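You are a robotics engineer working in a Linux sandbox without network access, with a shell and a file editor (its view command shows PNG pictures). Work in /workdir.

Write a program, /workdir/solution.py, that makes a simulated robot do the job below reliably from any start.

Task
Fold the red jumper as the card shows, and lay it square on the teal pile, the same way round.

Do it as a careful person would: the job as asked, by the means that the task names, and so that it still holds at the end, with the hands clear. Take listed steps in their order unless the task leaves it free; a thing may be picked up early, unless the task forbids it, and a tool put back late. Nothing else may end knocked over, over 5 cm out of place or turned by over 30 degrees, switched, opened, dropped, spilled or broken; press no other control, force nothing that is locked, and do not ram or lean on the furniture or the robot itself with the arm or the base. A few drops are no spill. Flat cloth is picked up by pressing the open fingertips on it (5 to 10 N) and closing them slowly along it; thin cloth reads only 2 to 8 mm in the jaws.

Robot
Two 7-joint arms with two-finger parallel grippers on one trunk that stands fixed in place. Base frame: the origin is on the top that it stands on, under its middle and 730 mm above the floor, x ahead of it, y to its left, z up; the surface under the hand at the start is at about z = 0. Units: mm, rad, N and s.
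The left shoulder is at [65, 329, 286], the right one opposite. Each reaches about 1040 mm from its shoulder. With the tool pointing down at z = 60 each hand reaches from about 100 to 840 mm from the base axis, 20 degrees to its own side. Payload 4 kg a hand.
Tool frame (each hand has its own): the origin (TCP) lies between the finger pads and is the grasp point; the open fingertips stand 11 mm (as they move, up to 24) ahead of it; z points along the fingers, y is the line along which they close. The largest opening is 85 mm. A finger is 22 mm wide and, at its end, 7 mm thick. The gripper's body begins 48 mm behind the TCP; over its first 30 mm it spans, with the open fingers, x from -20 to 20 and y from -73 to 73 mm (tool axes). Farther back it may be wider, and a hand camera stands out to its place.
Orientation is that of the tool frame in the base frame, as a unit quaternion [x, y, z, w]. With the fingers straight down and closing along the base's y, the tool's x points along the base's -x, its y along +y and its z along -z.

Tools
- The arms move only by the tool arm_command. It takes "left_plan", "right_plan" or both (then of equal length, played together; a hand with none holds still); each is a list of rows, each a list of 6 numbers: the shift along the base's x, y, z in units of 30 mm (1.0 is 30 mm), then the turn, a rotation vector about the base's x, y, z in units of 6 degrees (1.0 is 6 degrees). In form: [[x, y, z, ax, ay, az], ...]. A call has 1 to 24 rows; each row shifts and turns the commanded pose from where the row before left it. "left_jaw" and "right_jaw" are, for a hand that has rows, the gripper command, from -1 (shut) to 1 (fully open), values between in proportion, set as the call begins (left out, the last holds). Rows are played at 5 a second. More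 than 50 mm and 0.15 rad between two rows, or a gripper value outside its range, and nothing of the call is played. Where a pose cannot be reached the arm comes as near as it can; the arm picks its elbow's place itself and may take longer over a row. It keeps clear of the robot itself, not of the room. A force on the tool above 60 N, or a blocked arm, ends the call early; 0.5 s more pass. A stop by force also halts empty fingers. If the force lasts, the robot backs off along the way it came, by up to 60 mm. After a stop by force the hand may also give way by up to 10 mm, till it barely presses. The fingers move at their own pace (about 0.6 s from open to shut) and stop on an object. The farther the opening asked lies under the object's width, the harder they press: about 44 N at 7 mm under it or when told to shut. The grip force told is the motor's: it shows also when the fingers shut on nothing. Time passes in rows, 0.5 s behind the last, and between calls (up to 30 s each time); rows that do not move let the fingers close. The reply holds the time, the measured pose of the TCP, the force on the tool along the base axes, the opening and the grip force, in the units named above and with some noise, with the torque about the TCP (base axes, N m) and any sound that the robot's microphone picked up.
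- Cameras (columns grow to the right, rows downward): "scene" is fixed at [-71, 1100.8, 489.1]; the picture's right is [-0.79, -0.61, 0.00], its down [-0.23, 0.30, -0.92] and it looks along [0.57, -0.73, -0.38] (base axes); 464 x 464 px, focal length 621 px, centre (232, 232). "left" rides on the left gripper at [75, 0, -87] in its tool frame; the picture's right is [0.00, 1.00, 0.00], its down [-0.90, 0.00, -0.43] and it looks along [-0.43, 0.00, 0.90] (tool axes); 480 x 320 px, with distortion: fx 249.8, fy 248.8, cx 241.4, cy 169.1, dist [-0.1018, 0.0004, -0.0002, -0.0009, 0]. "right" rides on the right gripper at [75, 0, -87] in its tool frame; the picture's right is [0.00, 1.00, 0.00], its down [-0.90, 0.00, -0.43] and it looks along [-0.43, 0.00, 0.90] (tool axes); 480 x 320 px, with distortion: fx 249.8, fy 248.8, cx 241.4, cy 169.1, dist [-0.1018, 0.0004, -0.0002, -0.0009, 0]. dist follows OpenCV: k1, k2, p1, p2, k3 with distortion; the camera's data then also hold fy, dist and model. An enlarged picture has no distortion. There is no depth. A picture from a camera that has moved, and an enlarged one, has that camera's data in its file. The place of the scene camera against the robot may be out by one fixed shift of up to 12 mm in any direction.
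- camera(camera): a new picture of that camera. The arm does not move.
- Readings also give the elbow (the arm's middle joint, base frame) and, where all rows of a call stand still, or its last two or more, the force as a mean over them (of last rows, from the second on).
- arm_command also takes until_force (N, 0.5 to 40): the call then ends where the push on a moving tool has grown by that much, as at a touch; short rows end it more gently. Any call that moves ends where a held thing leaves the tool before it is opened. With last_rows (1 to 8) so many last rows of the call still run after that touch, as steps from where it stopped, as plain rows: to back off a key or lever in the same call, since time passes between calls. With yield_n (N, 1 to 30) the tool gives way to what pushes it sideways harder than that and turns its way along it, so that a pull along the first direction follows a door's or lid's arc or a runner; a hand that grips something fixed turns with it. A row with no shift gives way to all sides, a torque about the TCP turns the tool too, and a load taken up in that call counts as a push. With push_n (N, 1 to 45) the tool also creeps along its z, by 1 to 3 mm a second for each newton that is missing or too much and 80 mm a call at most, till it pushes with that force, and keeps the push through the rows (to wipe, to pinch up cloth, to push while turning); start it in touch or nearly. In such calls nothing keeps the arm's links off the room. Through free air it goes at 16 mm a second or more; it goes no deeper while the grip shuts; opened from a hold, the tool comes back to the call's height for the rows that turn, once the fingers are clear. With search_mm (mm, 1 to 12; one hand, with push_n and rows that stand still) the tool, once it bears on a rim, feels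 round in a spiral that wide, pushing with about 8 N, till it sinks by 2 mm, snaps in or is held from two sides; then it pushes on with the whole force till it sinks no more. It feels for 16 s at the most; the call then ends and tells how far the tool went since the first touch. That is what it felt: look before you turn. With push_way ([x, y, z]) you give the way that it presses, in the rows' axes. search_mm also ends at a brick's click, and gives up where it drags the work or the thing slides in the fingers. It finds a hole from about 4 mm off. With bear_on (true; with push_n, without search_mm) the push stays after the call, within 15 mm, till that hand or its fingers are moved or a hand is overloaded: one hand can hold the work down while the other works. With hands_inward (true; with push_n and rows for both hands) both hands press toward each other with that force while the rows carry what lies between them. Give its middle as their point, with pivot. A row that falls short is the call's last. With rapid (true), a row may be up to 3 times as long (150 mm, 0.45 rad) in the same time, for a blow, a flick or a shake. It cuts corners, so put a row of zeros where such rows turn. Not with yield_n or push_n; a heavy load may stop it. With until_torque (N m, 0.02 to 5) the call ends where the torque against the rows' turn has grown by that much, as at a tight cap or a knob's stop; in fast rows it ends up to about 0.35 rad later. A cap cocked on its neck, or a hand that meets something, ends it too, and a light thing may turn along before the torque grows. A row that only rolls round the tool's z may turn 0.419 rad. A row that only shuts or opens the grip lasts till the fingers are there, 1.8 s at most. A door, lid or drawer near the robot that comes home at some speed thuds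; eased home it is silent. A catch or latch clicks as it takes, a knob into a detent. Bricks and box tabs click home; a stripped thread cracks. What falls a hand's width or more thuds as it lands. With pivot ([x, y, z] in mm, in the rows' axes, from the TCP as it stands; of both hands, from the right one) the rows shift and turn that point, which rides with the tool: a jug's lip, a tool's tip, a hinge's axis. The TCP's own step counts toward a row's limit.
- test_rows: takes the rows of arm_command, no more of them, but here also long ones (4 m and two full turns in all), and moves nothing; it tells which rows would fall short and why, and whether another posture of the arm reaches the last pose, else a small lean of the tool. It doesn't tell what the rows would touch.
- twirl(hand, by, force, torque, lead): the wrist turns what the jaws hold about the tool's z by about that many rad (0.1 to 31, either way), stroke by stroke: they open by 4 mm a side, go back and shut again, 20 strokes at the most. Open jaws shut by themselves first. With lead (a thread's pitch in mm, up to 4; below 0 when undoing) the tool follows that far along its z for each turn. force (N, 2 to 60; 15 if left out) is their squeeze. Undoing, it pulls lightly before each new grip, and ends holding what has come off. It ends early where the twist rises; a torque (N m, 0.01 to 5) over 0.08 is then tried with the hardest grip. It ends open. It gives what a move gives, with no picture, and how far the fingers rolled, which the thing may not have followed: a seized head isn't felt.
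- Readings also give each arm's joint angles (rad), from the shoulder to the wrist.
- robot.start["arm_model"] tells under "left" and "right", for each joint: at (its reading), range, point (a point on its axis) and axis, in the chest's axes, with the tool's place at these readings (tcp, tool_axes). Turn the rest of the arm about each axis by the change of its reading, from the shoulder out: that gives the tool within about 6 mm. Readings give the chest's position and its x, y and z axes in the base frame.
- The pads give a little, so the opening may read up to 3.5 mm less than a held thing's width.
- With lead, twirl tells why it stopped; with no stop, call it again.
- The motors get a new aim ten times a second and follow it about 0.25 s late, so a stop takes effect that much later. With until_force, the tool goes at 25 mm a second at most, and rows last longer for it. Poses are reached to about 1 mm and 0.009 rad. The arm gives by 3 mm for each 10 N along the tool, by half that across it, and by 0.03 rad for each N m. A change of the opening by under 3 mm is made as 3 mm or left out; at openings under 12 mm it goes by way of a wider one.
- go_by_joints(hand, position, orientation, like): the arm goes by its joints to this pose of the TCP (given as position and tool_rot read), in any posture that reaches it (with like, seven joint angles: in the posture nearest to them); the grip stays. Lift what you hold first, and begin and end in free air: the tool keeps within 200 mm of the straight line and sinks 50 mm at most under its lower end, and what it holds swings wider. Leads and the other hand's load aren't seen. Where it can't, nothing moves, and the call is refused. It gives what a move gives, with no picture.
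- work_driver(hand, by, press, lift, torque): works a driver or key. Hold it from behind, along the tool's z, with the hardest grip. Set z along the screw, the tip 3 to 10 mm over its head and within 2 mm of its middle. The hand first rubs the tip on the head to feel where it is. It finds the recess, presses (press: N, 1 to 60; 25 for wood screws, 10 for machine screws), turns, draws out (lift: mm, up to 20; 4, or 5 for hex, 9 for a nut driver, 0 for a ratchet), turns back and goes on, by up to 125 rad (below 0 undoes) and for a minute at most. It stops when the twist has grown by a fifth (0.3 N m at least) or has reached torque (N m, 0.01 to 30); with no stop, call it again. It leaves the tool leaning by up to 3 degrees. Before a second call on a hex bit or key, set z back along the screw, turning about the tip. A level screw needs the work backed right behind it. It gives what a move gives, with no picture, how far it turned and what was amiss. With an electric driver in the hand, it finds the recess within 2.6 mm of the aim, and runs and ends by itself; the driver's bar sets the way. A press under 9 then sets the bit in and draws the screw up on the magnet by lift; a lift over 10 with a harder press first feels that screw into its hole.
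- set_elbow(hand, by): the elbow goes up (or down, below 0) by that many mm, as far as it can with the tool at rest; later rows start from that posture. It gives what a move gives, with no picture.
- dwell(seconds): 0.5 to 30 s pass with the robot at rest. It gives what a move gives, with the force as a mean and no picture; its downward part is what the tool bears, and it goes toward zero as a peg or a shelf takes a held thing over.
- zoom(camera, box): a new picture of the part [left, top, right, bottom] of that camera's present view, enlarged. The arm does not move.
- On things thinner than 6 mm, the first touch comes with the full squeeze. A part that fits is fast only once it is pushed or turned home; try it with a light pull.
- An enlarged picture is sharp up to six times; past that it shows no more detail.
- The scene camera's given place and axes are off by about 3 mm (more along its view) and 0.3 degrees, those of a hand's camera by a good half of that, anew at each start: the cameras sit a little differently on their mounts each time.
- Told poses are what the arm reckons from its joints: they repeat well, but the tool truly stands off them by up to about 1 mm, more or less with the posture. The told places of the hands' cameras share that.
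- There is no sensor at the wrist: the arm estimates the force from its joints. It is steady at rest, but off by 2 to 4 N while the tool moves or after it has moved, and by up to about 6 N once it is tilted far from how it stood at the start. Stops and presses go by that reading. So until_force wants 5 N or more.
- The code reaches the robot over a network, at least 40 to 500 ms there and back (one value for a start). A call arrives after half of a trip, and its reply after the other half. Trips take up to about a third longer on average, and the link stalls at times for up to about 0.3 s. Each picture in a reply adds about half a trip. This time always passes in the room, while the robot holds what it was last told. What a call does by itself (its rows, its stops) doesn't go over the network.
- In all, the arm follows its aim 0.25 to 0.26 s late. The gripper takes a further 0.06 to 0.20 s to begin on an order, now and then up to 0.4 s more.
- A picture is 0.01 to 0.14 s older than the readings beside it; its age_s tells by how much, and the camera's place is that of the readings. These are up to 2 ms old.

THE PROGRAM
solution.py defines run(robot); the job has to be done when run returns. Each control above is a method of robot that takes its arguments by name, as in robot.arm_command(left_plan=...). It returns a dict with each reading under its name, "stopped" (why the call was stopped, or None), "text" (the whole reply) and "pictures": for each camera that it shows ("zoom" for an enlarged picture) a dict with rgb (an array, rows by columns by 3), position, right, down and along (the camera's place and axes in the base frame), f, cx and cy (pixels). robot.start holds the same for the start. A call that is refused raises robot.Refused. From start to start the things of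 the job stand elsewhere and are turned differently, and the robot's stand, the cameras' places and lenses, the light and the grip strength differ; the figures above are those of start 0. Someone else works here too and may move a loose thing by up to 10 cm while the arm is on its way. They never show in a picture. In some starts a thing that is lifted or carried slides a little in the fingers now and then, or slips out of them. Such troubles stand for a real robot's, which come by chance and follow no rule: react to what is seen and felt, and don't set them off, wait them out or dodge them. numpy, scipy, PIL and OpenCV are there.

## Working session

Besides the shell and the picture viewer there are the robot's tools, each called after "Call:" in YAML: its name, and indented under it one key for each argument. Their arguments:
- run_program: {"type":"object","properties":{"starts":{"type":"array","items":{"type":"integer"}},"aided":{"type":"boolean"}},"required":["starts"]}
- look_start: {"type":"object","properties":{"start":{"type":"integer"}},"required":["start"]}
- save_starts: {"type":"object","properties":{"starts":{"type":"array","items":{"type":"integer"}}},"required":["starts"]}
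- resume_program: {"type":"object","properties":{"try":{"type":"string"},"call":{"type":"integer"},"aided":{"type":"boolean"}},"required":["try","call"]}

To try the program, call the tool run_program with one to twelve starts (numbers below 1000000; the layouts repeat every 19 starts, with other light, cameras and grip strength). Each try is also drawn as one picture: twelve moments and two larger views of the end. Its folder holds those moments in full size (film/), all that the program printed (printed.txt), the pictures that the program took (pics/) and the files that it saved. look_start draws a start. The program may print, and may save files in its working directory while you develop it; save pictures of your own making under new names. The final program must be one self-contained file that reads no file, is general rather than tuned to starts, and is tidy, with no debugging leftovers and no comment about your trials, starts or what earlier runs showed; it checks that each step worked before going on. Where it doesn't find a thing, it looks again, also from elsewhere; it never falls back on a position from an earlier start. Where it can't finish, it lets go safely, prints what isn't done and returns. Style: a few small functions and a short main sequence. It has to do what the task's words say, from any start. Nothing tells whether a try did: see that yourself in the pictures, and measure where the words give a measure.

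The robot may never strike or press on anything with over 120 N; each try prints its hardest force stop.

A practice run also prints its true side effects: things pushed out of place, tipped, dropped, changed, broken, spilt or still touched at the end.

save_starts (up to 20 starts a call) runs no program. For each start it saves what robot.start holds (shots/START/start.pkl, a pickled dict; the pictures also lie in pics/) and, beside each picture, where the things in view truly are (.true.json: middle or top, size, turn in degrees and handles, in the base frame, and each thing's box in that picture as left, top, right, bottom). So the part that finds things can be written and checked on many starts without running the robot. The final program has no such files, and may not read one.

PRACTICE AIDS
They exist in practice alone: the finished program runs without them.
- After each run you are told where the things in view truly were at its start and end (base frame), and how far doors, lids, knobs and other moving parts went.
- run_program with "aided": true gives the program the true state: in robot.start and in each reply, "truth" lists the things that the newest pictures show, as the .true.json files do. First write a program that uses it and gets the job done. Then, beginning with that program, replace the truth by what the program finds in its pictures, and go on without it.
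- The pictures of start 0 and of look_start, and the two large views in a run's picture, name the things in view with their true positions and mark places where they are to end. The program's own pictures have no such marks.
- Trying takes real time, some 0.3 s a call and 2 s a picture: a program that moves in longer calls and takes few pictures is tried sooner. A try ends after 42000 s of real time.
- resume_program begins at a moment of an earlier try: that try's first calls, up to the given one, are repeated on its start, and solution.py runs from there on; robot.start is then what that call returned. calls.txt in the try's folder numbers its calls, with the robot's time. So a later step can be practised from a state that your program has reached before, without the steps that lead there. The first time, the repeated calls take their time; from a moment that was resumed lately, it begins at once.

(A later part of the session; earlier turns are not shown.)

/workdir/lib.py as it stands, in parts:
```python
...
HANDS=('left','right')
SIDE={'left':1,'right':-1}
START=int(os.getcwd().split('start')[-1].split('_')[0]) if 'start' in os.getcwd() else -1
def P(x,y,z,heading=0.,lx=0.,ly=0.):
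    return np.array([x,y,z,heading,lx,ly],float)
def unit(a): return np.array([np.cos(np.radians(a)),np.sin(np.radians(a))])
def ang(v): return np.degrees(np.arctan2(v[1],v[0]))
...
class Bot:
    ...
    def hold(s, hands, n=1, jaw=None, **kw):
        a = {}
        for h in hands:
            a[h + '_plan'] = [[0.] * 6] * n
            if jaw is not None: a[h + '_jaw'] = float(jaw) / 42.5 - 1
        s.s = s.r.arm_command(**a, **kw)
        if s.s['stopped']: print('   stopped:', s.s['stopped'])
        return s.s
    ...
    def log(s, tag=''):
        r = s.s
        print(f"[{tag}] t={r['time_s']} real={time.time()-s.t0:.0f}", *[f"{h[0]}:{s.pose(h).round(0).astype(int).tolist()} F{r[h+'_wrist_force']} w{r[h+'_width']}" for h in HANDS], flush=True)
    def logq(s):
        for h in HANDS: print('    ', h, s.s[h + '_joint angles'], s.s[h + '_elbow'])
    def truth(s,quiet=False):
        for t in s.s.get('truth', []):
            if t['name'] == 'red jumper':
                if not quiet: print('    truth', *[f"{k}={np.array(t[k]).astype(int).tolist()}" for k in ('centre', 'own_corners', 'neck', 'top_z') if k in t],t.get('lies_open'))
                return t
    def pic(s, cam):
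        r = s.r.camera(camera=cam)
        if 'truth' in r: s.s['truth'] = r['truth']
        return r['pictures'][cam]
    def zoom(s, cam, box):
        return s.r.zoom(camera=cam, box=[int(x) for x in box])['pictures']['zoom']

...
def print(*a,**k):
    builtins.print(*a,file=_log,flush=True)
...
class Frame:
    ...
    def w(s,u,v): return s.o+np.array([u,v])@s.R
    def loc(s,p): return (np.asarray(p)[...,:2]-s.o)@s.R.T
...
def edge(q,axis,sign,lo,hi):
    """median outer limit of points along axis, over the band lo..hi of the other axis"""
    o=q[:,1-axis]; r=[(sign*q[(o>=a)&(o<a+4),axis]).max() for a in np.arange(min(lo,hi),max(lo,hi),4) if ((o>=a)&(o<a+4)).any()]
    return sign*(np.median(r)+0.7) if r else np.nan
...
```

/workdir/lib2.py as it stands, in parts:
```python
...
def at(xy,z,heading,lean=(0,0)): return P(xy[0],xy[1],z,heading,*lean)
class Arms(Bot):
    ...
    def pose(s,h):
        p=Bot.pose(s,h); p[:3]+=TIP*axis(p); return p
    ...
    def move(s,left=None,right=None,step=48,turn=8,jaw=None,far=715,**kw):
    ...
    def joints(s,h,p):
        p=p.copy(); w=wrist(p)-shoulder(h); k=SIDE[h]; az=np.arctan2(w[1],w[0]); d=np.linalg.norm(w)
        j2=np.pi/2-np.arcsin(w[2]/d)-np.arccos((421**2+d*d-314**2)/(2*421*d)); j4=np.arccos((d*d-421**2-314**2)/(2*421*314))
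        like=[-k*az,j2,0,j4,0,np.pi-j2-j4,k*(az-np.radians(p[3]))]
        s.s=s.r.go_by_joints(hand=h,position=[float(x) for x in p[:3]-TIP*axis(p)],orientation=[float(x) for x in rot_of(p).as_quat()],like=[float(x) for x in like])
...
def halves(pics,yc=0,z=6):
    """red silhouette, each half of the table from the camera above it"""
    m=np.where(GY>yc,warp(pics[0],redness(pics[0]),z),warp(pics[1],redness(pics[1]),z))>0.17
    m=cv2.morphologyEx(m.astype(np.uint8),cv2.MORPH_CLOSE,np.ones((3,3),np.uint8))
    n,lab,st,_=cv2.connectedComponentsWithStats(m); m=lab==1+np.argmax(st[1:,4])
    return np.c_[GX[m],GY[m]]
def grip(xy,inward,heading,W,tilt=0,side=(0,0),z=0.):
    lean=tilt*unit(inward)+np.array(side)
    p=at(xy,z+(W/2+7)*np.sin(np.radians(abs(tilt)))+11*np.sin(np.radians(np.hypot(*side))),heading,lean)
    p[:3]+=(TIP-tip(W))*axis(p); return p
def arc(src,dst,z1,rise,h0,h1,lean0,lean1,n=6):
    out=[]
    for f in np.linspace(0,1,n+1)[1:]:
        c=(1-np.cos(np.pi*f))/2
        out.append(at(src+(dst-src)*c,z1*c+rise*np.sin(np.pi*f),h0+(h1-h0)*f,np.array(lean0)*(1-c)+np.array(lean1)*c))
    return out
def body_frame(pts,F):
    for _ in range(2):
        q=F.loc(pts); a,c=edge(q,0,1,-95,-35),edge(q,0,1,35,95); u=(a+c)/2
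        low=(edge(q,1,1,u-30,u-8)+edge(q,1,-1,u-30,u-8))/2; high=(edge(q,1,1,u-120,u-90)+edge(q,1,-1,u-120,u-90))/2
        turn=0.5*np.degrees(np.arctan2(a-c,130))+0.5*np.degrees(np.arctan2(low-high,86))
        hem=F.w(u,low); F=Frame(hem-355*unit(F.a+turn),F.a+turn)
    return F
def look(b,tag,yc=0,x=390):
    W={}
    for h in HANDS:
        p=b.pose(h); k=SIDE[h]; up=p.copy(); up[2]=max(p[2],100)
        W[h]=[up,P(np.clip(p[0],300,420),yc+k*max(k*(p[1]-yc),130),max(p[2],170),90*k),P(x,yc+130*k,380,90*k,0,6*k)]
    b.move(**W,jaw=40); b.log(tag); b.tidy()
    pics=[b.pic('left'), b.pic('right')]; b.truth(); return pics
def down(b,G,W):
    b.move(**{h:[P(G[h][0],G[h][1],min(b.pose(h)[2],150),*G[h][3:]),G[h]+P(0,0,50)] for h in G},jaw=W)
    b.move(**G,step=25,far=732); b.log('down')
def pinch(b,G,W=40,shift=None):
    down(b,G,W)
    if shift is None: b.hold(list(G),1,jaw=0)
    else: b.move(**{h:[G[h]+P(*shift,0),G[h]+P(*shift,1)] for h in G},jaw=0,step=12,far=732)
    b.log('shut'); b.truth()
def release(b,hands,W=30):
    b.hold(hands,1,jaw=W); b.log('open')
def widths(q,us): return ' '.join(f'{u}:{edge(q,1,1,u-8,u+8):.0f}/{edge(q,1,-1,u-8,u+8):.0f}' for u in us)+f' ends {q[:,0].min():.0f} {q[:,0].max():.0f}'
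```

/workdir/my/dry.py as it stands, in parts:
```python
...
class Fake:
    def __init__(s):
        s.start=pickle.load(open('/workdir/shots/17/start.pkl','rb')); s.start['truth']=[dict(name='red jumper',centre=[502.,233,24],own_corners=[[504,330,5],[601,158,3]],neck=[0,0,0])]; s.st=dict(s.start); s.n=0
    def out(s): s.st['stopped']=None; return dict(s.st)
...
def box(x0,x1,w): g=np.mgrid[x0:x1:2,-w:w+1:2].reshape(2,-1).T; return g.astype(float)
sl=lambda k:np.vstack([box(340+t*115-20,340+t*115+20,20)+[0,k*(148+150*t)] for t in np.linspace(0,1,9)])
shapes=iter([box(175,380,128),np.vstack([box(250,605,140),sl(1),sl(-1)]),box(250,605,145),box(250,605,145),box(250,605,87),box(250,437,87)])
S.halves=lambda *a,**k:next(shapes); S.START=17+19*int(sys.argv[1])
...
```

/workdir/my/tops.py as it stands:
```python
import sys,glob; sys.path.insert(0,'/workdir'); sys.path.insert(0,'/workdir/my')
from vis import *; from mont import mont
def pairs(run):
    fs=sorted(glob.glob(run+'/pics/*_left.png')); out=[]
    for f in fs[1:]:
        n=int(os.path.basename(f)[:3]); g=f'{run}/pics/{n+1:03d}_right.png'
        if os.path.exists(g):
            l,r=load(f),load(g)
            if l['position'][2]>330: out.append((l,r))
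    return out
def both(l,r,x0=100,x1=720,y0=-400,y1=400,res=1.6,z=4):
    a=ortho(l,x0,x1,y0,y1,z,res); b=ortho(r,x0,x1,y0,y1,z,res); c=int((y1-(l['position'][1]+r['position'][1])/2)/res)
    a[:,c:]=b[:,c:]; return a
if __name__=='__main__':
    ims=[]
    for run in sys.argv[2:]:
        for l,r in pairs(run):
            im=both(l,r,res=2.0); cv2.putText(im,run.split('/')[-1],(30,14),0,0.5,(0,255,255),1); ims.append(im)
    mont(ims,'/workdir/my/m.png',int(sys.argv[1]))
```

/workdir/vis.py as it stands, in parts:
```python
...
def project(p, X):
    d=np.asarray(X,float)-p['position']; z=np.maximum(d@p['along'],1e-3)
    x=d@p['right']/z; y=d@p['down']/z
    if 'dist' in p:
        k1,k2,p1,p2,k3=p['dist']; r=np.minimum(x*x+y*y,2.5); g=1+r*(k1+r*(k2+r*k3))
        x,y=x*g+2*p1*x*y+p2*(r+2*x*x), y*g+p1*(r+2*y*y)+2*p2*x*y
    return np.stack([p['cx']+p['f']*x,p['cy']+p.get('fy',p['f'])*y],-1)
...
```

View /workdir/my/m.png

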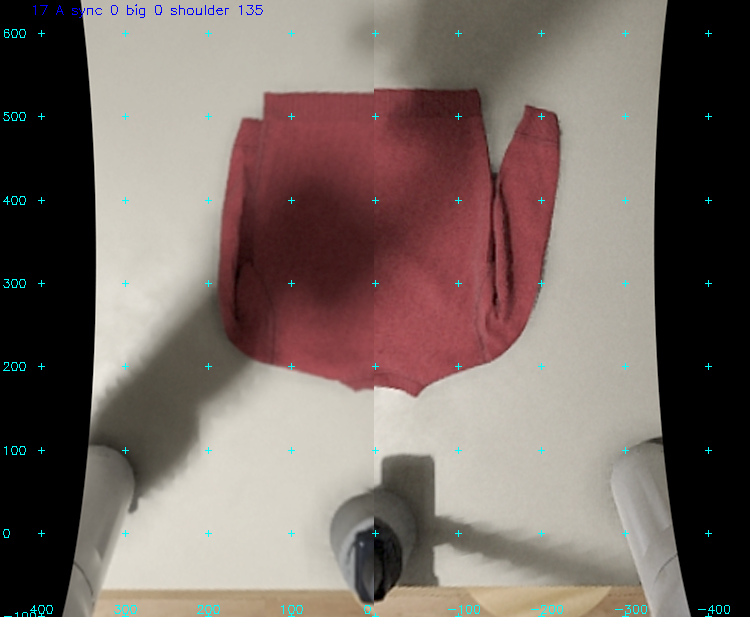

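```bash
cd /workdir && cp solution.py old/exp11.py && cat > solution.py <<'E'
import sys; sys.path.insert(0,'/workdir')
from lib2 import *
def hung_frame(pts,yc):
    F=Frame((pts[abs(pts[:,1]-yc)<70,0].min(),yc),0)
    for _ in range(2):
        q=F.loc(pts); u=edge(q,0,1,-80,80); l,r=edge(q,1,1,u-16,u-6),edge(q,1,-1,u-16,u-6)
        if l-r>272: l,r=(l,l-254) if abs(l)<abs(r) else (r+254,r)
        F=Frame(F.o,F.a+np.degrees(np.arctan2((l+r)/2,u)))
    return F,u
def run(robot):
    b=Arms(robot); t=b.truth(); V=((START-17)//19)%12
    s_sh=[136,148][V%2]; gv=V//3; endlean=[35,10,50][V%3]; wide=(V//2)%2; print('variant s',s_sh,'wide',wide,'grasp',gv,'lean',endlean)
    oc=np.array(t['own_corners']); c=np.array(t['centre'])
    b.joints('right',P(380,-100,200,0)); b.joints('left',P(400,300,200,0))
    G={}; H={'left':90,'right':-90}
    for h,q in zip(HANDS,oc[:2]):
        d=(q-c)[:2]; d/=np.linalg.norm(d); G[h]=grip(q[:2]-12*d,0,ang(d),30,z=1)
    pinch(b,G,30)
    def both(*way,hd=H,**kw):
        b.move(left=[P(x,s,z,hd['left']) for x,s,z in way],right=[P(x,-s,z,hd['right']) for x,s,z in way],**kw)
    b.move(left=[G['left']+P(-20,0,100),P(400,330,200,90),P(330,335,330,90)],right=[G['right']+P(-30,-30,100),P(400,-100,200,-60),P(330,-335,330,-90)]); b.log('up')
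    both((225,335,320),(225,335,276),(255,335,176),(365,320,66),(455,285,16)); b.log('laid')
    release(b,HANDS,40)
    pts=halves(look(b,'look1',x=340)); mid=np.median(pts[:,1]); pts=pts[abs(pts[:,1]-mid)<180]
    hem={h:pts[np.argmax(pts@[-1,0.6*SIDE[h]])] for h in HANDS}; print('hem',hem)
    G={h:grip(hem[h]+[10,-16*SIDE[h]],0,90*SIDE[h],36,z=1) for h in HANDS}
    pinch(b,G,36)
    s=np.linalg.norm(G['left'][:2]-G['right'][:2])/2; x0=(G['left'][0]+G['right'][0])/2
    both((x0+40,s,96),(x0+150,s,165),(x0+260,s,120),(x0+[330,270][V//6],s,25)); b.log('flipped')
    release(b,HANDS,36)
    pts=halves(look(b,'look2')); F=body_frame(pts,Frame((250,0),0)); F=Frame(F.w(0,0),0.5*F.a); q=F.loc(pts); print('frame',F.o,F.a,widths(q,(200,260,340)))
    u=q[abs(q[:,1])<100,0].max(); vc=(edge(q,1,1,u-70,u-30)+edge(q,1,-1,u-70,u-30))/2; s=s_sh
    G={h:grip(F.w(edge(q,0,-1,vc+SIDE[h]*(s-8),vc+SIDE[h]*(s+8))+13,vc+SIDE[h]*s),0,0,28,z=1) for h in HANDS}
    pinch(b,G,28)
    b.move(**{h:[P(x,s*SIDE[h],z,0,l,-8*SIDE[h]) for x,z,l in [(370,150,0),(440,375,25),(570,385,45),(570,335,45),(430,185,20),(315,75,-10),(230,10,-25)]] for h in HANDS}); b.log('laid'); b.logq()
    release(b,HANDS,28)
    pts=halves(look(b,'look3',x=360)); F,end=hung_frame(pts,0); q=F.loc(pts); print('frame',F.o,F.a,widths(q,(55,100,160,220,280,end-15)))
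    line={'near':87,'far':87}
    for k in (1,-1):
        near,far=('left','right') if k>0 else ('right','left')
        inward=F.a-90*k; G={}; way={}; Ws={}
        for h,u,ln in ((near,58,line['near']),(far,end-(38 if wide else 17),line['far'])):
            e=np.clip(k*edge(q,1,k,u-8,u+8),115,200); a=26
            if h==far:
                if wide and e<185: a=max(26,e-106)
                else: u=end-17; e=min(np.clip(k*edge(q,1,k,u-8,u+8),115,200),160); a=max(26,e-104)
            W=Ws[h]=min(a+10,84)
            side=(-4 if h==near else 0)*unit(F.a)
            G[h]=grip(F.w(u,k*(e-a+W/2)),inward,F.a,W,6*36/W,side); r=max(e-a-ln,5); print('side',k,h,'e',e,'a',a,'r',r)
            way[h]=arc(F.w(u,k*(e-a)),F.w(u,k*(ln-r)),18 if h==near else 12,r+6,F.a,F.a,G[h][4:],-20*unit(inward)+side)
        b.move(**{near:P(G[near][0]+20,G[near][1],170,*G[near][3:]),far:P(450,-k*130,170,F.a)})
        b.move(**{far:P(G[far][0],G[far][1],100,*G[far][3:])})
        down(b,G,Ws)
        b.move(**{h:[G[h]+P(*unit(inward)*Ws[h]/2,0),G[h]+P(*unit(inward)*Ws[h]/2,1)] for h in G},jaw=0,step=12,far=732); b.log('shut')
        b.move(**way,step=30); b.log('folded')
        release(b,HANDS,30)
        b.move(**{h:b.pose(h)+P(0,0,90) for h in HANDS})
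        b.move(**{far:P(480,-k*160,170,0),near:P(270,k*140,170,0)})
        q=F.loc(halves(look(b,'side',x=360),z=8)); print('edges',widths(q,(30,55,100,160,220,280,end-15)))
        line={'near':np.clip(178-edge(q,1,1,25,45),72,105),'far':np.clip(178-edge(q,1,1,end-30,end-8),72,105)}
    mid0=(edge(q,1,1,25,45)+edge(q,1,-1,25,45))/2; mid=(edge(q,1,1,end-25,end-8)+edge(q,1,-1,end-25,end-8))/2
    G={}; way={}
    for h in HANDS:
        k=SIDE[h]; z=q[k*(q[:,1]-(mid+mid0)/2)>105]
        if len(z)<60: continue
        root=np.array([60,mid0+10*k]); d=np.linalg.norm(z-root,axis=1); tipp=z[d>d.max()-25].mean(0); back=z[(d>d.max()-70)&(d<d.max()-40)]
        a=ang(tipp-(back.mean(0) if len(back) else root)); L=np.linalg.norm(tipp-root); print('cuff',h,tipp,a,L)
        G[h]=grip(F.w(*tipp),0,F.a+a,34,z=1)
        dst=np.array([root[0]+L-6,mid+42*k]); via=root+(L-20)*unit((ang(tipp-root)+ang(dst-root))/2)
        way[h]=[at(F.w(*(tipp-10*unit(a))),45,F.a+a),at(F.w(*via),55,F.a+a/2,-5*k*unit(F.a+90)),at(F.w(*(dst-[12,0])),45,F.a,-10*k*unit(F.a+90)),at(F.w(*dst),16,F.a,-10*k*unit(F.a+90))]
    if G:
        b.move(**{h:P(400,200*SIDE[h],170,60*SIDE[h]) for h in HANDS})
        pinch(b,G,34); b.move(**way,step=30); b.log('tucked'); release(b,list(G),26)
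        q=F.loc(halves(look(b,'lookT',x=360),z=8)); print('edges',widths(q,(30,55,100,160,220,280,end-15)))
    top=q[abs(q[:,1]-mid0)<60,0].min()
    a,W=26,36; G={}; way={}
    for h in HANDS:
        k=SIDE[h]; v=mid+60*k; end=edge(q,0,1,v-10,v+10); side=-10*k*unit(F.a+90)
        G[h]=grip(F.w(end-a+W/2,v),F.a+180,F.a+90*k,W,6,side); u1=top+28+a
        way[h]=arc(F.w(end-a,v),F.w(u1,mid0+60*k),26,(end-a-u1)*0.43,G[h][3],G[h][3],G[h][4:],15*unit(F.a)+side,8)
    b.move(**{h:P(420,130*SIDE[h],160,90*SIDE[h]) for h in HANDS})
    pinch(b,G,W,shift=unit(F.a+180)*W/2)
    b.move(**way,step=35); b.log('hem')
    release(b,HANDS,34)
    q=F.loc(halves(look(b,'hemmed',x=340),z=14)); print('package',widths(q,(40,80,120,160)))
    mid=(edge(q,1,1,110,160)+edge(q,1,-1,110,160))/2; end=edge(q,0,1,mid-30,mid+30); length=end-q[:,0].min()
    a,steps=[(32,[(44,5)]),(45,[(58,3)]),(35,[(46,12),(30,20),(20,28),(0,32)]),(40,[(52,12),(34,24),(22,38),(0,46)])][gv]
    inw=F.a+180; src=F.w(end-a,mid); hd=F.a+90
    def scoop(W,tilt): return grip(src-unit(inw)*W/2*np.cos(np.radians(tilt)),inw,hd,W,tilt,z=-1)
    b.move(right=P(400,-250,130,-90,0,40),left=P(400,100,160,90))
    if len(steps)==1: pinch(b,{'left':scoop(*steps[0])},steps[0][0],shift=unit(inw)*(steps[0][0]/2-5))
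    else:
        down(b,{'left':scoop(*steps[0])},steps[0][0])
        for W,tilt in steps[1:]: b.move(left=scoop(max(W,10),tilt),jaw=W,turn=6,far=732); b.log('scoop')
        b.hold(['left'],1,jaw=0); b.log('shut'); b.truth()
    b.pic('right')
    T=Frame((329,684),-25); h2=T.a+90; l0=b.pose('left')[4:]
    b.move(left=[at(src+[-15,0],70,hd,l0*0.7),at(src+[-70,0],140,hd,l0*0.3),at(src+[-90,0],190,hd),at(src+[-60,20],240,hd)],step=35); b.log('lifted'); b.pic('right'); b.truth()
    L=length-a
    b.move(left=[at([380,400],240,hd),at(T.w(110,0),L+75,h2),at(T.w(100,0),L+52,h2),at(T.w(70,0),L+25,h2),at(T.w(10,0),150,h2,0.5*endlean*unit(T.a)),at(T.w(-35,0),100,h2,endlean*unit(T.a)),at(T.w(-93+a-8,0),72,h2,endlean*unit(T.a))],step=35); b.log('placed'); b.pic('scene'); b.truth()
    release(b,['left'],40)
    p=b.pose('left'); b.move(left=[p+P(*(-25*unit(T.a)),25),p+P(*(-40*unit(T.a)),110),P(300,660,300,90,0,11)],step=35); b.log('end'); b.pic('left'); pic=b.pic('scene'); b.truth()
    u,v=project(pic,[329,684,60]); b.zoom('scene',np.clip([u-130,v-100,u+130,v+100],0,464))
E
python3 - <<'E'
s=open('/workdir/my/dry.py').read()
i=s.index('shapes=iter'); j=s.index('\n',i)
s=s[:i]+"tr=lambda k:np.vstack([box(300+t*130-20,300+t*130+20,20)+[0,k*(60+150*t)] for t in np.linspace(0,1,9)])\nshapes=iter([box(205,380,128),np.vstack([box(270,560,140),sl(1),sl(-1)]),np.vstack([box(180,535,128),box(210,480,175)]),np.vstack([box(180,535,87),box(180,535,80)-[0,50],box(210,480,80)-[0,95]]),np.vstack([box(180,535,87),tr(1),tr(-1)]),box(180,535,87),box(180,367,87)])"+s[j:]
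open('/workdir/my/dry.py','w').write(s)
E
for v in 0 1 2 4 8 11; do echo V $v; python3 my/dry.py $v 2>&1 | grep -E "KIN|WRISTS|rows|Error|error|assert" | head -12; done
```

```text
V 0
rows 456
V 1
rows 453
V 2
rows 459
V 4
rows 454
V 8
rows 461
V 11
rows 462
```

Call:
run_program:
  starts: [17,36,55,74,93,112,131,150,169,188,207,226]
  aided: true

```text
start 17: the program ran to its end; ended at 197 s after 88 calls; force stops 0; side effects: none; picture: runs/014_start17/film.png
truly, at the start (base frame, mm): red jumper middle [502.0, 233.0, 24.0], its own corners (two of the hem, then the upper outer ends) [[504.0, 330.0, 5.0], [601.0, 158.0, 3.0], [532.0, 193.0, 9.0], [449.0, 221.0, 3.0]], the middle of its top edge [565.0, 265.0, 1.0], 20% lying open; folding card middle [610.0, 620.0, 133.0], turned -90.0 degrees; folded teal jumper middle [329.0, 684.0, 38.0], turned -115.0 degrees; folded teal jumper middle [333.0, 688.0, 13.0], turned -118.0 degrees
truly, at the end (base frame, mm): red jumper middle [354.0, 660.0, 60.0], its own corners (two of the hem, then the upper outer ends) [[414.0, 521.0, 10.0], [268.0, 727.0, 74.0], [393.0, 586.0, 52.0], [442.0, 634.0, 66.0]], the middle of its top edge [421.0, 647.0, 31.0], 26% lying open; folded teal jumper middle [329.0, 684.0, 38.0], turned -115.0 degrees; folded teal jumper middle [333.0, 688.0, 13.0], turned -118.0 degrees; folding card middle [610.0, 620.0, 133.0], turned -90.0 degrees

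start 36: the program ran to its end; ended at 178 s after 88 calls; force stops 0; side effects: none; picture: runs/014_start36/film.png
truly, at the start (base frame, mm): red jumper middle [502.0, 233.0, 24.0], its own corners (two of the hem, then the upper outer ends) [[504.0, 330.0, 5.0], [601.0, 158.0, 3.0], [532.0, 193.0, 9.0], [449.0, 221.0, 3.0]], the middle of its top edge [565.0, 265.0, 1.0], 20% lying open; folding card middle [610.0, 620.0, 133.0], turned -90.0 degrees; folded teal jumper middle [329.0, 684.0, 38.0], turned -115.0 degrees; folded teal jumper middle [333.0, 688.0, 13.0], turned -118.0 degrees
truly, at the end (base frame, mm): red jumper middle [354.0, 674.0, 62.0], its own corners (two of the hem, then the upper outer ends) [[257.0, 709.0, 76.0], [409.0, 444.0, 11.0], [406.0, 622.0, 60.0], [398.0, 670.0, 53.0]], the middle of its top edge [411.0, 633.0, 52.0], 26% lying open; folded teal jumper middle [329.0, 684.0, 38.0], turned -115.0 degrees; folded teal jumper middle [333.0, 688.0, 13.0], turned -118.0 degrees; folding card middle [610.0, 620.0, 133.0], turned -90.0 degrees

start 55: the program ran to its end; ended at 190 s after 89 calls; force stops 0; side effects: none; picture: runs/014_start55/film.png
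truly, at the start (base frame, mm): red jumper middle [502.0, 233.0, 24.0], its own corners (two of the hem, then the upper outer ends) [[504.0, 330.0, 5.0], [601.0, 158.0, 3.0], [532.0, 193.0, 9.0], [449.0, 221.0, 3.0]], the middle of its top edge [565.0, 265.0, 1.0], 20% lying open; folding card middle [610.0, 620.0, 133.0], turned -90.0 degrees; folded teal jumper middle [329.0, 684.0, 38.0], turned -115.0 degrees; folded teal jumper middle [333.0, 688.0, 13.0], turned -118.0 degrees
truly, at the end (base frame, mm): red jumper middle [327.0, 686.0, 72.0], its own corners (two of the hem, then the upper outer ends) [[254.0, 708.0, 74.0], [264.0, 717.0, 85.0], [379.0, 589.0, 63.0], [429.0, 687.0, 55.0]], the middle of its top edge [386.0, 656.0, 53.0], 21% lying open; folded teal jumper middle [329.0, 684.0, 38.0], turned -115.0 degrees; folded teal jumper middle [333.0, 688.0, 13.0], turned -118.0 degrees; folding card middle [610.0, 620.0, 133.0], turned -90.0 degrees

start 74: the program ran to its end; ended at 190 s after 88 calls; force stops 0; side effects: none; picture: runs/014_start74/film.png
truly, at the start (base frame, mm): red jumper middle [502.0, 233.0, 24.0], its own corners (two of the hem, then the upper outer ends) [[504.0, 331.0, 5.0], [601.0, 158.0, 3.0], [532.0, 194.0, 9.0], [449.0, 221.0, 3.0]], the middle of its top edge [564.0, 265.0, 1.0], 20% lying open; folding card middle [609.0, 620.0, 133.0], turned -90.0 degrees; folded teal jumper middle [328.0, 685.0, 38.0], turned -115.0 degrees; folded teal jumper middle [332.0, 688.0, 13.0], turned -118.0 degrees
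truly, at the end (base frame, mm): red jumper middle [327.0, 693.0, 72.0], its own corners (two of the hem, then the upper outer ends) [[267.0, 691.0, 67.0], [267.0, 701.0, 85.0], [409.0, 599.0, 81.0], [368.0, 701.0, 62.0]], the middle of its top edge [398.0, 662.0, 53.0], 19% lying open; folded teal jumper middle [328.0, 685.0, 38.0], turned -115.0 degrees; folded teal jumper middle [332.0, 688.0, 13.0], turned -118.0 degrees; folding card middle [609.0, 620.0, 133.0], turned -90.0 degrees

start 93: the program ran to its end; ended at 208 s after 88 calls; force stops 0; side effects: none; picture: runs/014_start93/film.png
truly, at the start (base frame, mm): red jumper middle [502.0, 233.0, 24.0], its own corners (two of the hem, then the upper outer ends) [[504.0, 331.0, 5.0], [601.0, 158.0, 3.0], [532.0, 194.0, 9.0], [449.0, 221.0, 3.0]], the middle of its top edge [564.0, 265.0, 1.0], 20% lying open; folding card middle [609.0, 620.0, 133.0], turned -90.0 degrees; folded teal jumper middle [328.0, 685.0, 38.0], turned -115.0 degrees; folded teal jumper middle [332.0, 688.0, 13.0], turned -118.0 degrees
truly, at the end (base frame, mm): red jumper middle [374.0, 640.0, 51.0], its own corners (two of the hem, then the upper outer ends) [[376.0, 550.0, 11.0], [422.0, 443.0, 8.0], [372.0, 634.0, 53.0], [428.0, 668.0, 22.0]], the middle of its top edge [420.0, 658.0, 44.0], 28% lying open; folded teal jumper middle [328.0, 685.0, 38.0], turned -115.0 degrees; folded teal jumper middle [332.0, 688.0, 13.0], turned -118.0 degrees; folding card middle [609.0, 620.0, 133.0], turned -90.0 degrees

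start 112: the program ran to its end; ended at 193 s after 88 calls; force stops 0; side effects: none; picture: runs/014_start112/film.png
truly, at the start (base frame, mm): red jumper middle [502.0, 233.0, 24.0], its own corners (two of the hem, then the upper outer ends) [[504.0, 330.0, 5.0], [601.0, 158.0, 3.0], [532.0, 193.0, 9.0], [449.0, 221.0, 3.0]], the middle of its top edge [565.0, 265.0, 1.0], 20% lying open; folding card middle [610.0, 620.0, 133.0], turned -90.0 degrees
truly, at the end (base frame, mm): red jumper middle [355.0, 682.0, 71.0], its own corners (two of the hem, then the upper outer ends) [[269.0, 707.0, 69.0], [395.0, 666.0, 78.0], [382.0, 613.0, 67.0], [442.0, 669.0, 51.0]], the middle of its top edge [407.0, 662.0, 56.0], 24% lying open; folded teal jumper middle [329.0, 684.0, 38.0], turned -115.0 degrees; folded teal jumper middle [333.0, 688.0, 13.0], turned -118.0 degrees; folding card middle [610.0, 620.0, 133.0], turned -90.0 degrees

start 131: the program ran to its end; ended at 188 s after 90 calls; force stops 0; side effects: none; picture: runs/014_start131/film.png
truly, at the start (base frame, mm): red jumper middle [502.0, 233.0, 24.0], its own corners (two of the hem, then the upper outer ends) [[504.0, 331.0, 5.0], [601.0, 158.0, 3.0], [532.0, 194.0, 9.0], [449.0, 221.0, 3.0]], the middle of its top edge [564.0, 265.0, 1.0], 20% lying open; folding card middle [609.0, 620.0, 133.0], turned -90.0 degrees; folded teal jumper middle [328.0, 685.0, 38.0], turned -115.0 degrees; folded teal jumper middle [332.0, 688.0, 13.0], turned -118.0 degrees
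truly, at the end (base frame, mm): red jumper middle [345.0, 650.0, 58.0], its own corners (two of the hem, then the upper outer ends) [[348.0, 495.0, 2.0], [273.0, 701.0, 74.0], [414.0, 578.0, 57.0], [462.0, 718.0, 23.0]], the middle of its top edge [421.0, 617.0, 45.0], 26% lying open; folded teal jumper middle [328.0, 685.0, 38.0], turned -115.0 degrees; folded teal jumper middle [332.0, 688.0, 13.0], turned -118.0 degrees; folding card middle [609.0, 620.0, 133.0], turned -90.0 degrees

start 150: the program ran to its end; ended at 187 s after 91 calls; force stops 0; side effects: none; picture: runs/014_start150/film.png
truly, at the start (base frame, mm): red jumper middle [502.0, 233.0, 24.0], its own corners (two of the hem, then the upper outer ends) [[504.0, 331.0, 5.0], [601.0, 158.0, 3.0], [532.0, 194.0, 9.0], [449.0, 221.0, 3.0]], the middle of its top edge [564.0, 265.0, 1.0], 20% lying open; folding card middle [609.0, 620.0, 133.0], turned -90.0 degrees; folded teal jumper middle [328.0, 685.0, 38.0], turned -115.0 degrees
truly, at the end (base frame, mm): red jumper middle [352.0, 669.0, 60.0], its own corners (two of the hem, then the upper outer ends) [[419.0, 533.0, 1.0], [290.0, 737.0, 70.0], [397.0, 602.0, 63.0], [440.0, 683.0, 32.0]], the middle of its top edge [381.0, 647.0, 53.0], 25% lying open; folded teal jumper middle [328.0, 685.0, 38.0], turned -115.0 degrees; folded teal jumper middle [332.0, 688.0, 13.0], turned -118.0 degrees; folding card middle [609.0, 620.0, 133.0], turned -90.0 degrees

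start 169: the program ran to its end; ended at 187 s after 90 calls; force stops 0; side effects: none; picture: runs/014_start169/film.png
truly, at the start (base frame, mm): red jumper middle [502.0, 233.0, 24.0], its own corners (two of the hem, then the upper outer ends) [[504.0, 331.0, 5.0], [601.0, 158.0, 3.0], [532.0, 194.0, 9.0], [449.0, 221.0, 3.0]], the middle of its top edge [564.0, 265.0, 1.0], 20% lying open; folding card middle [609.0, 620.0, 133.0], turned -90.0 degrees; folded teal jumper middle [328.0, 685.0, 38.0], turned -115.0 degrees; folded teal jumper middle [332.0, 688.0, 13.0], turned -118.0 degrees
truly, at the end (base frame, mm): red jumper middle [367.0, 648.0, 55.0], its own corners (two of the hem, then the upper outer ends) [[491.0, 512.0, 5.0], [405.0, 606.0, 9.0], [341.0, 611.0, 87.0], [440.0, 610.0, 25.0]], the middle of its top edge [367.0, 634.0, 55.0], 27% lying open; folded teal jumper middle [328.0, 685.0, 38.0], turned -115.0 degrees; folded teal jumper middle [332.0, 688.0, 13.0], turned -118.0 degrees; folding card middle [609.0, 620.0, 133.0], turned -90.0 degrees

start 188: the program ran to its end; ended at 203 s after 91 calls; force stops 0; side effects: none; picture: runs/014_start188/film.png
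truly, at the start (base frame, mm): red jumper middle [502.0, 233.0, 24.0], its own corners (two of the hem, then the upper outer ends) [[504.0, 330.0, 5.0], [601.0, 158.0, 3.0], [532.0, 193.0, 9.0], [449.0, 221.0, 3.0]], the middle of its top edge [565.0, 265.0, 1.0], 20% lying open; folding card middle [610.0, 620.0, 133.0], turned -90.0 degrees; folded teal jumper middle [329.0, 684.0, 38.0], turned -115.0 degrees; folded teal jumper middle [333.0, 688.0, 13.0], turned -118.0 degrees
truly, at the end (base frame, mm): red jumper middle [339.0, 682.0, 69.0], its own corners (two of the hem, then the upper outer ends) [[268.0, 732.0, 76.0], [281.0, 720.0, 65.0], [417.0, 586.0, 51.0], [437.0, 671.0, 52.0]], the middle of its top edge [397.0, 612.0, 44.0], 24% lying open; folded teal jumper middle [329.0, 684.0, 38.0], turned -115.0 degrees; folded teal jumper middle [333.0, 688.0, 13.0], turned -118.0 degrees; folding card middle [610.0, 620.0, 133.0], turned -90.0 degrees

start 207: the program ran to its end; ended at 209 s after 90 calls; force stops 0; side effects: none; picture: runs/014_start207/film.png
truly, at the start (base frame, mm): red jumper middle [502.0, 233.0, 24.0], its own corners (two of the hem, then the upper outer ends) [[504.0, 331.0, 5.0], [601.0, 158.0, 3.0], [532.0, 194.0, 9.0], [449.0, 221.0, 3.0]], the middle of its top edge [564.0, 265.0, 1.0], 20% lying open; folding card middle [609.0, 620.0, 133.0], turned -90.0 degrees; folded teal jumper middle [328.0, 685.0, 38.0], turned -115.0 degrees; folded teal jumper middle [332.0, 688.0, 13.0], turned -118.0 degrees
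truly, at the end (base frame, mm): red jumper middle [352.0, 646.0, 57.0], its own corners (two of the hem, then the upper outer ends) [[371.0, 702.0, 58.0], [379.0, 401.0, 2.0], [423.0, 625.0, 6.0], [376.0, 745.0, 80.0]], the middle of its top edge [439.0, 654.0, 51.0], 29% lying open; folded teal jumper middle [328.0, 685.0, 38.0], turned -115.0 degrees; folded teal jumper middle [332.0, 688.0, 13.0], turned -118.0 degrees; folding card middle [609.0, 620.0, 133.0], turned -90.0 degrees

start 226: the program ran to its end; ended at 200 s after 91 calls; force stops 0; side effects: none; picture: runs/014_start226/film.png
truly, at the start (base frame, mm): red jumper middle [502.0, 233.0, 24.0], its own corners (two of the hem, then the upper outer ends) [[504.0, 331.0, 5.0], [601.0, 158.0, 3.0], [532.0, 194.0, 9.0], [449.0, 221.0, 3.0]], the middle of its top edge [564.0, 265.0, 1.0], 20% lying open; folding card middle [609.0, 620.0, 133.0], turned -90.0 degrees; folded teal jumper middle [328.0, 685.0, 38.0], turned -115.0 degrees; folded teal jumper middle [332.0, 688.0, 13.0], turned -118.0 degrees
truly, at the end (base frame, mm): red jumper middle [335.0, 685.0, 69.0], its own corners (two of the hem, then the upper outer ends) [[270.0, 711.0, 77.0], [279.0, 733.0, 77.0], [373.0, 629.0, 52.0], [452.0, 627.0, 58.0]], the middle of its top edge [419.0, 646.0, 28.0], 23% lying open; folded teal jumper middle [328.0, 685.0, 38.0], turned -115.0 degrees; folded teal jumper middle [332.0, 688.0, 13.0], turned -118.0 degrees; folding card middle [609.0, 620.0, 133.0], turned -90.0 degrees
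```

```bash
cd /workdir && cp solution.py old/exp12.py && BOX="(140,600,-300,300)" RES=1.6 python3 my/stage.py 4 014 look3; cp my/m.png my/m1.png;  BOX="(140,600,-300,300)" RES=1.6 python3 my/stage.py 4 014 side:1; grep -E "^(variant|frame|side |edges|cuff|package)" runs/014_start55/log.txt runs/014_start17/log.txt -h
```

```text
variant s 136 wide 1 grasp 0 lean 50
frame [230.88909894 -15.9303447 ] 1.0817268626803047 200:298/-288 260:140/-128 340:122/-109 ends 35 358
frame [164.   0.] -0.6487519256030396 55:154/-152 100:171/-167 160:196/-190 220:189/-200 280:182/-192 347.7220986906887:130/-130 ends -1 363
side 1 left e 155.36948507047637 a 26 r 42.36948507047637
side 1 right e 155.3928156339582 a 49.39281563395821 r 19.0
edges 30:81/-107 55:85/-148 100:82/-165 160:110/-189 220:123/-198 280:107/-191 347.7220986906887:81/-127 ends -1 363
side -1 right e 151.04493140219756 a 26 r 30.1472891142474
side -1 left e 126.7966870036644 a 26 r 5
edges 30:74/-83 55:79/-89 100:77/-101 160:108/-159 220:122/-184 280:109/-198 347.7220986906887:81/-101 ends -3 363
cuff left [302.67468587 100.17033231] -8.792453734864708 260.53282724662296
cuff right [ 287.9390133  -184.93660342] -28.90280952679454 284.53801875998556
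edges 30:72/-91 55:77/-111 100:66/-118 160:83/-120 220:80/-116 280:79/-101 347.7220986906887:83/-101 ends -1 363
package 40:85/-93 80:84/-120 120:79/-124 160:96/-137 ends 7 188
variant s 136 wide 0 grasp 0 lean 35
frame [209.78703818 -11.81166858] 0.523363498585065 200:285/-280 260:298/-137 340:129/-122 ends 60 358
frame [164.   0.] -0.4864198229211019 55:173/-153 100:198/-167 160:206/-188 220:208/-184 280:191/-173 349.72058804272564:135/-122 ends -0 365
side 1 left e 175.2031011479354 a 26 r 62.2031011479354
side 1 right e 134.6326550113115 a 30.6326550113115 r 17.0
edges 30:83/-100 55:86/-153 100:95/-167 160:165/-188 220:201/-184 280:92/-173 349.72058804272564:86/-122 ends -2 365
side -1 right e 154.21054740049516 a 26 r 33.21321531068092
side -1 left e 121.7581556376507 a 26 r 5
edges 30:75/-88 55:79/-88 100:91/-99 160:162/-148 220:203/-171 280:87/-176 349.72058804272564:83/-100 ends -4 367
cuff left [226.15546573 184.57685043] 42.687869155571796 245.1700169409433
cuff right [ 299.12019049 -157.74714727] -16.265127020877145 278.1278565562219
edges 30:76/-90 55:80/-90 100:81/-95 160:95/-109 220:94/-113 280:91/-94 349.72058804272564:85/-96 ends -4 367
package 40:80/-91 80:85/-92 120:92/-106 160:107/-125 ends 2 192
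```

View /workdir/my/m1.png

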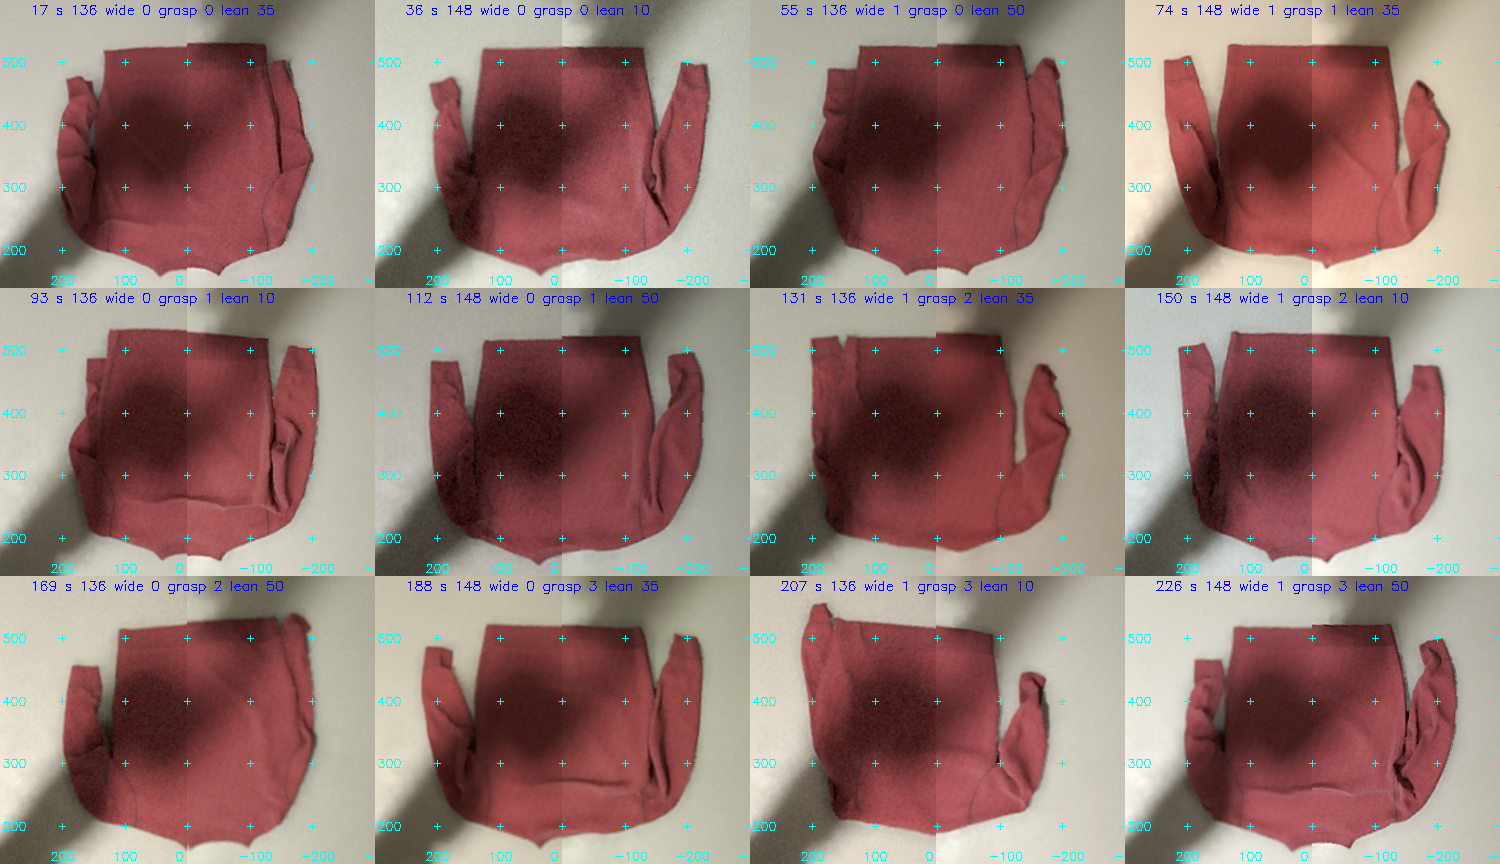

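View /workdir/my/m.png

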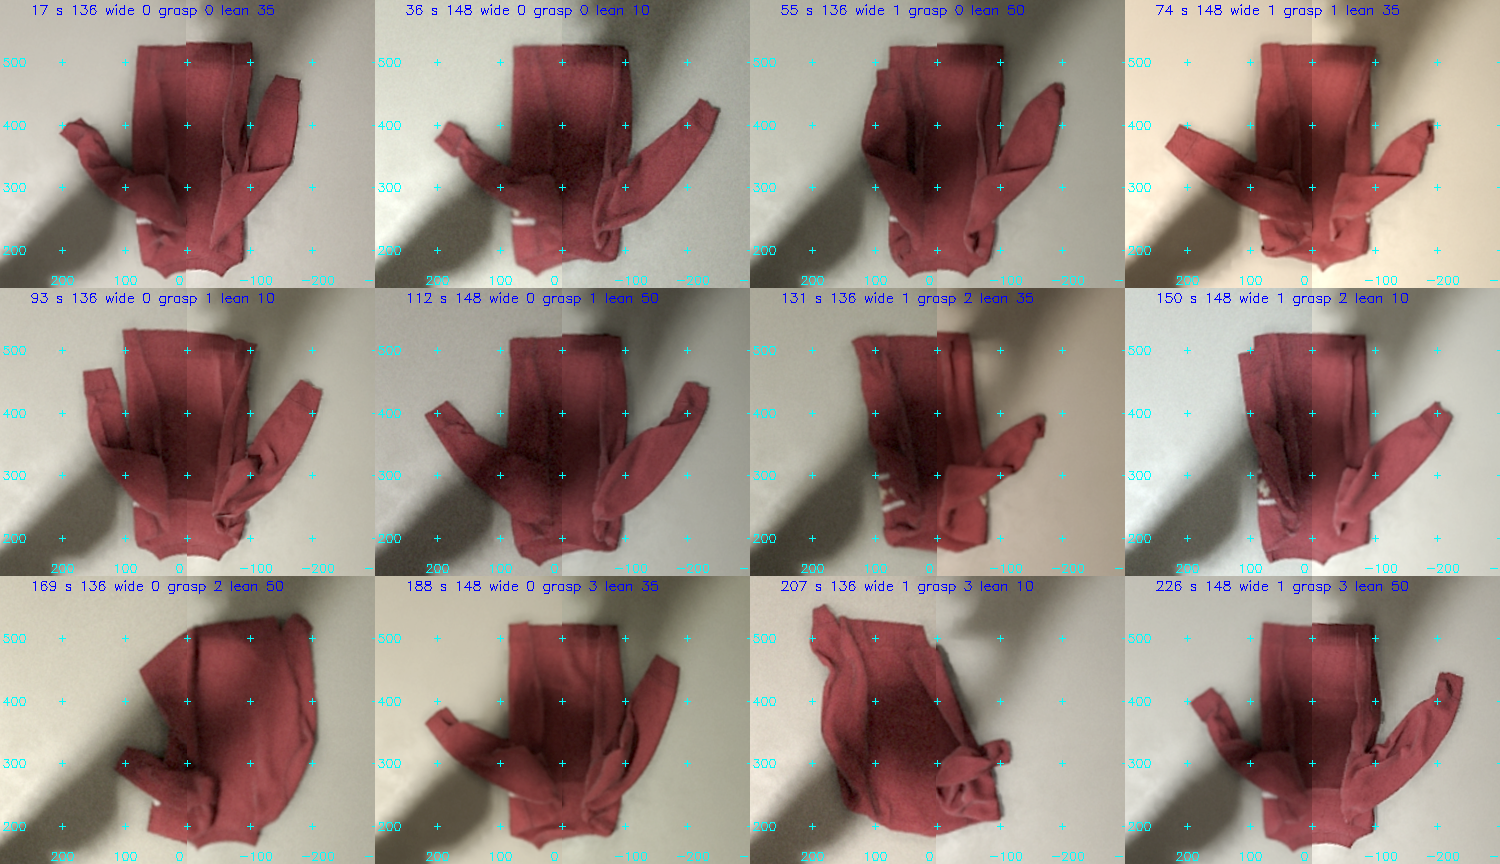

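```bash
cd /workdir && BOX="(140,560,-190,190)" RES=1.5 python3 my/stage.py 6 014 lookT hemmed; ls runs/014_start55/pics | tail -9; for s in 17 55 74 112 131 188 226; do echo == $s; sed -n '/^package/,$p' runs/014_start$s/log.txt | grep -E "^\[(down|scoop|shut|lifted|placed)|top_z" | cut -c1-150 | sed 's/ r:.*//; s/real=[0-9]*//; s/truth.*top_z/top_z/' | tr '\n' ' '; echo; done
```

```text
104_right.png
107_scene.json
107_scene.png
110_left.json
110_left.png
111_scene.json
111_scene.png
112_zoom.json
112_zoom.png
== 17
[down] t=178.5  l:[347, -11, 2, 89, -5, 0] F[-0.4, 1.0, 9.3] w44.8 [shut] t=179.8  l:[334, -13, 6, 90, -5, -1] F[3.5, 0.5, 17.8] w5.6     top_z=55 0.24 [lifted] t=182.6  l:[260, 13, 231, 89, 0, 1] F[-0.2, 0.6, -1.3] w5.6     top_z=254 0.14 [placed] t=190.5  l:[267, 712, 72, 65, 32, -15] F[-1.0, -1.1, 0.8] w5.6     top_z=102 0.26     top_z=101 0.26 
== 55
[down] t=169.3  l:[342, -22, 2, 89, -5, 0] F[0.3, 1.5, 6.9] w44.8 [shut] t=171.2  l:[324, -23, 5, 89, -5, 0] F[-0.5, 1.0, 17.2] w9.1     top_z=52 0.24 [lifted] t=174.7  l:[257, 1, 231, 90, 0, 1] F[1.1, 0.3, -0.5] w8.7     top_z=253 0.11 [placed] t=183.5  l:[266, 712, 72, 65, 46, -22] F[2.3, -0.5, 1.9] w8.4     top_z=112 0.2     top_z=109 0.21 
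== 74
[down] t=171.3  l:[343, -9, -2, 91, -3, 0] F[1.7, 0.9, 4.2] w58.9 [shut] t=173.6  l:[322, -13, 4, 91, -2, -1] F[3.6, -0.6, 16.1] w9.2     top_z=48 0.21 [lifted] t=177.0  l:[250, 13, 231, 91, -1, 1] F[0.4, 0.2, -0.8] w8.9     top_z=264 0.11 [placed] t=184.9  l:[279, 707, 74, 65, 32, -15] F[1.0, -2.4, -0.9] w8.1     top_z=106 0.19     top_z=106 0.19 
== 112
[down] t=173.6  l:[334, -26, -3, 90, -3, 0] F[0.7, 0.7, 6.4] w58.8 [shut] t=175.7  l:[311, -28, 3, 90, -3, 0] F[-2.2, 0.8, 17.3] w8.4     top_z=45 0.24 [lifted] t=178.6  l:[245, -4, 233, 91, 0, 1] F[0.5, -2.0, -0.4] w8.0     top_z=263 0.11 [placed] t=187.0  l:[278, 708, 71, 65, 45, -21] F[2.3, -1.1, -2.0] w7.6     top_z=115 0.24     top_z=113 0.24 
== 131
[down] t=167.7  l:[347, 19, 3, 95, -12, -1] F[-1.8, -0.8, 3.6] w46.5 [scoop] t=169.2  l:[339, 18, 6, 95, -20, -2] F[-0.8, 0.9, 4.6] w28.5 [scoop] t=170.2  l:[333, 17, 7, 94, -28, -2] F[1.0, 0.5, 3.7] w18.9 [scoop] t=171.4  l:[328, 17, 6, 95, -33, -3] F[-0.5, -0.4, 4.1] w6.9 [shut] t=172.2  l:[328, 17, 6, 95, -33, -3] F[-0.5, -0.4, 4.2] w6.9     top_z=50 0.22 [lifted] t=175.5  l:[265, 37, 237, 95, 1, 0] F[-1.7, -0.5, -1.6] w6.0     top_z=265 0.13 [placed] t=182.5  l:[269, 712, 72, 65, 32, -15] F[0.6, -0.1, 2.3] w5.7     top_z=98 0.25     top_z=95 0.26 
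== 188
[down] t=180.2  l:[347, -6, 3, 90, -12, 0] F[0.0, 1.3, 3.1] w52.8 [scoop] t=181.4  l:[339, -7, 8, 89, -24, 0] F[2.8, 1.6, 3.1] w33.9 [scoop] t=182.9  l:[331, -7, 10, 89, -38, 0] F[3.0, 0.6, 4.3] w20.3 [scoop] t=184.1  l:[325, -6, 7, 90, -47, 0] F[3.5, 0.7, 5.9] w7.2 [shut] t=185.1  l:[325, -6, 7, 90, -46, 0] F[3.2, 0.7, 5.7] w7.2     top_z=48 0.26 [lifted] t=188.2  l:[261, 14, 239, 90, 0, 0] F[-0.5, -1.3, -1.9] w6.7     top_z=270 0.11 [placed] t=196.2  l:[274, 710, 72, 65, 32, -15] F[2.6, 0.8, 0.1] w6.7     top_z=101 0.24     top_z=101 0.24 
== 226
[down] t=173.4  l:[335, -31, 3, 90, -12, 0] F[0.4, 1.8, 3.7] w52.8 [scoop] t=174.8  l:[328, -32, 8, 90, -24, 0] F[3.2, 0.6, 2.2] w34.0 [scoop] t=176.2  l:[319, -32, 10, 90, -38, 0] F[3.8, 0.2, 4.1] w20.8 [scoop] t=177.4  l:[314, -32, 7, 90, -46, 0] F[2.6, 1.1, 4.7] w8.0 [shut] t=178.4  l:[314, -32, 7, 90, -46, 0] F[2.8, 0.1, 3.8] w8.0     top_z=52 0.25 [lifted] t=181.9  l:[249, -12, 239, 90, -1, 0] F[0.0, 0.1, -0.9] w8.0     top_z=271 0.11 [placed] t=192.1  l:[274, 709, 72, 64, 46, -21] F[0.5, 0.8, 1.1] w7.6     top_z=105 0.23     top_z=105 0.23 
```

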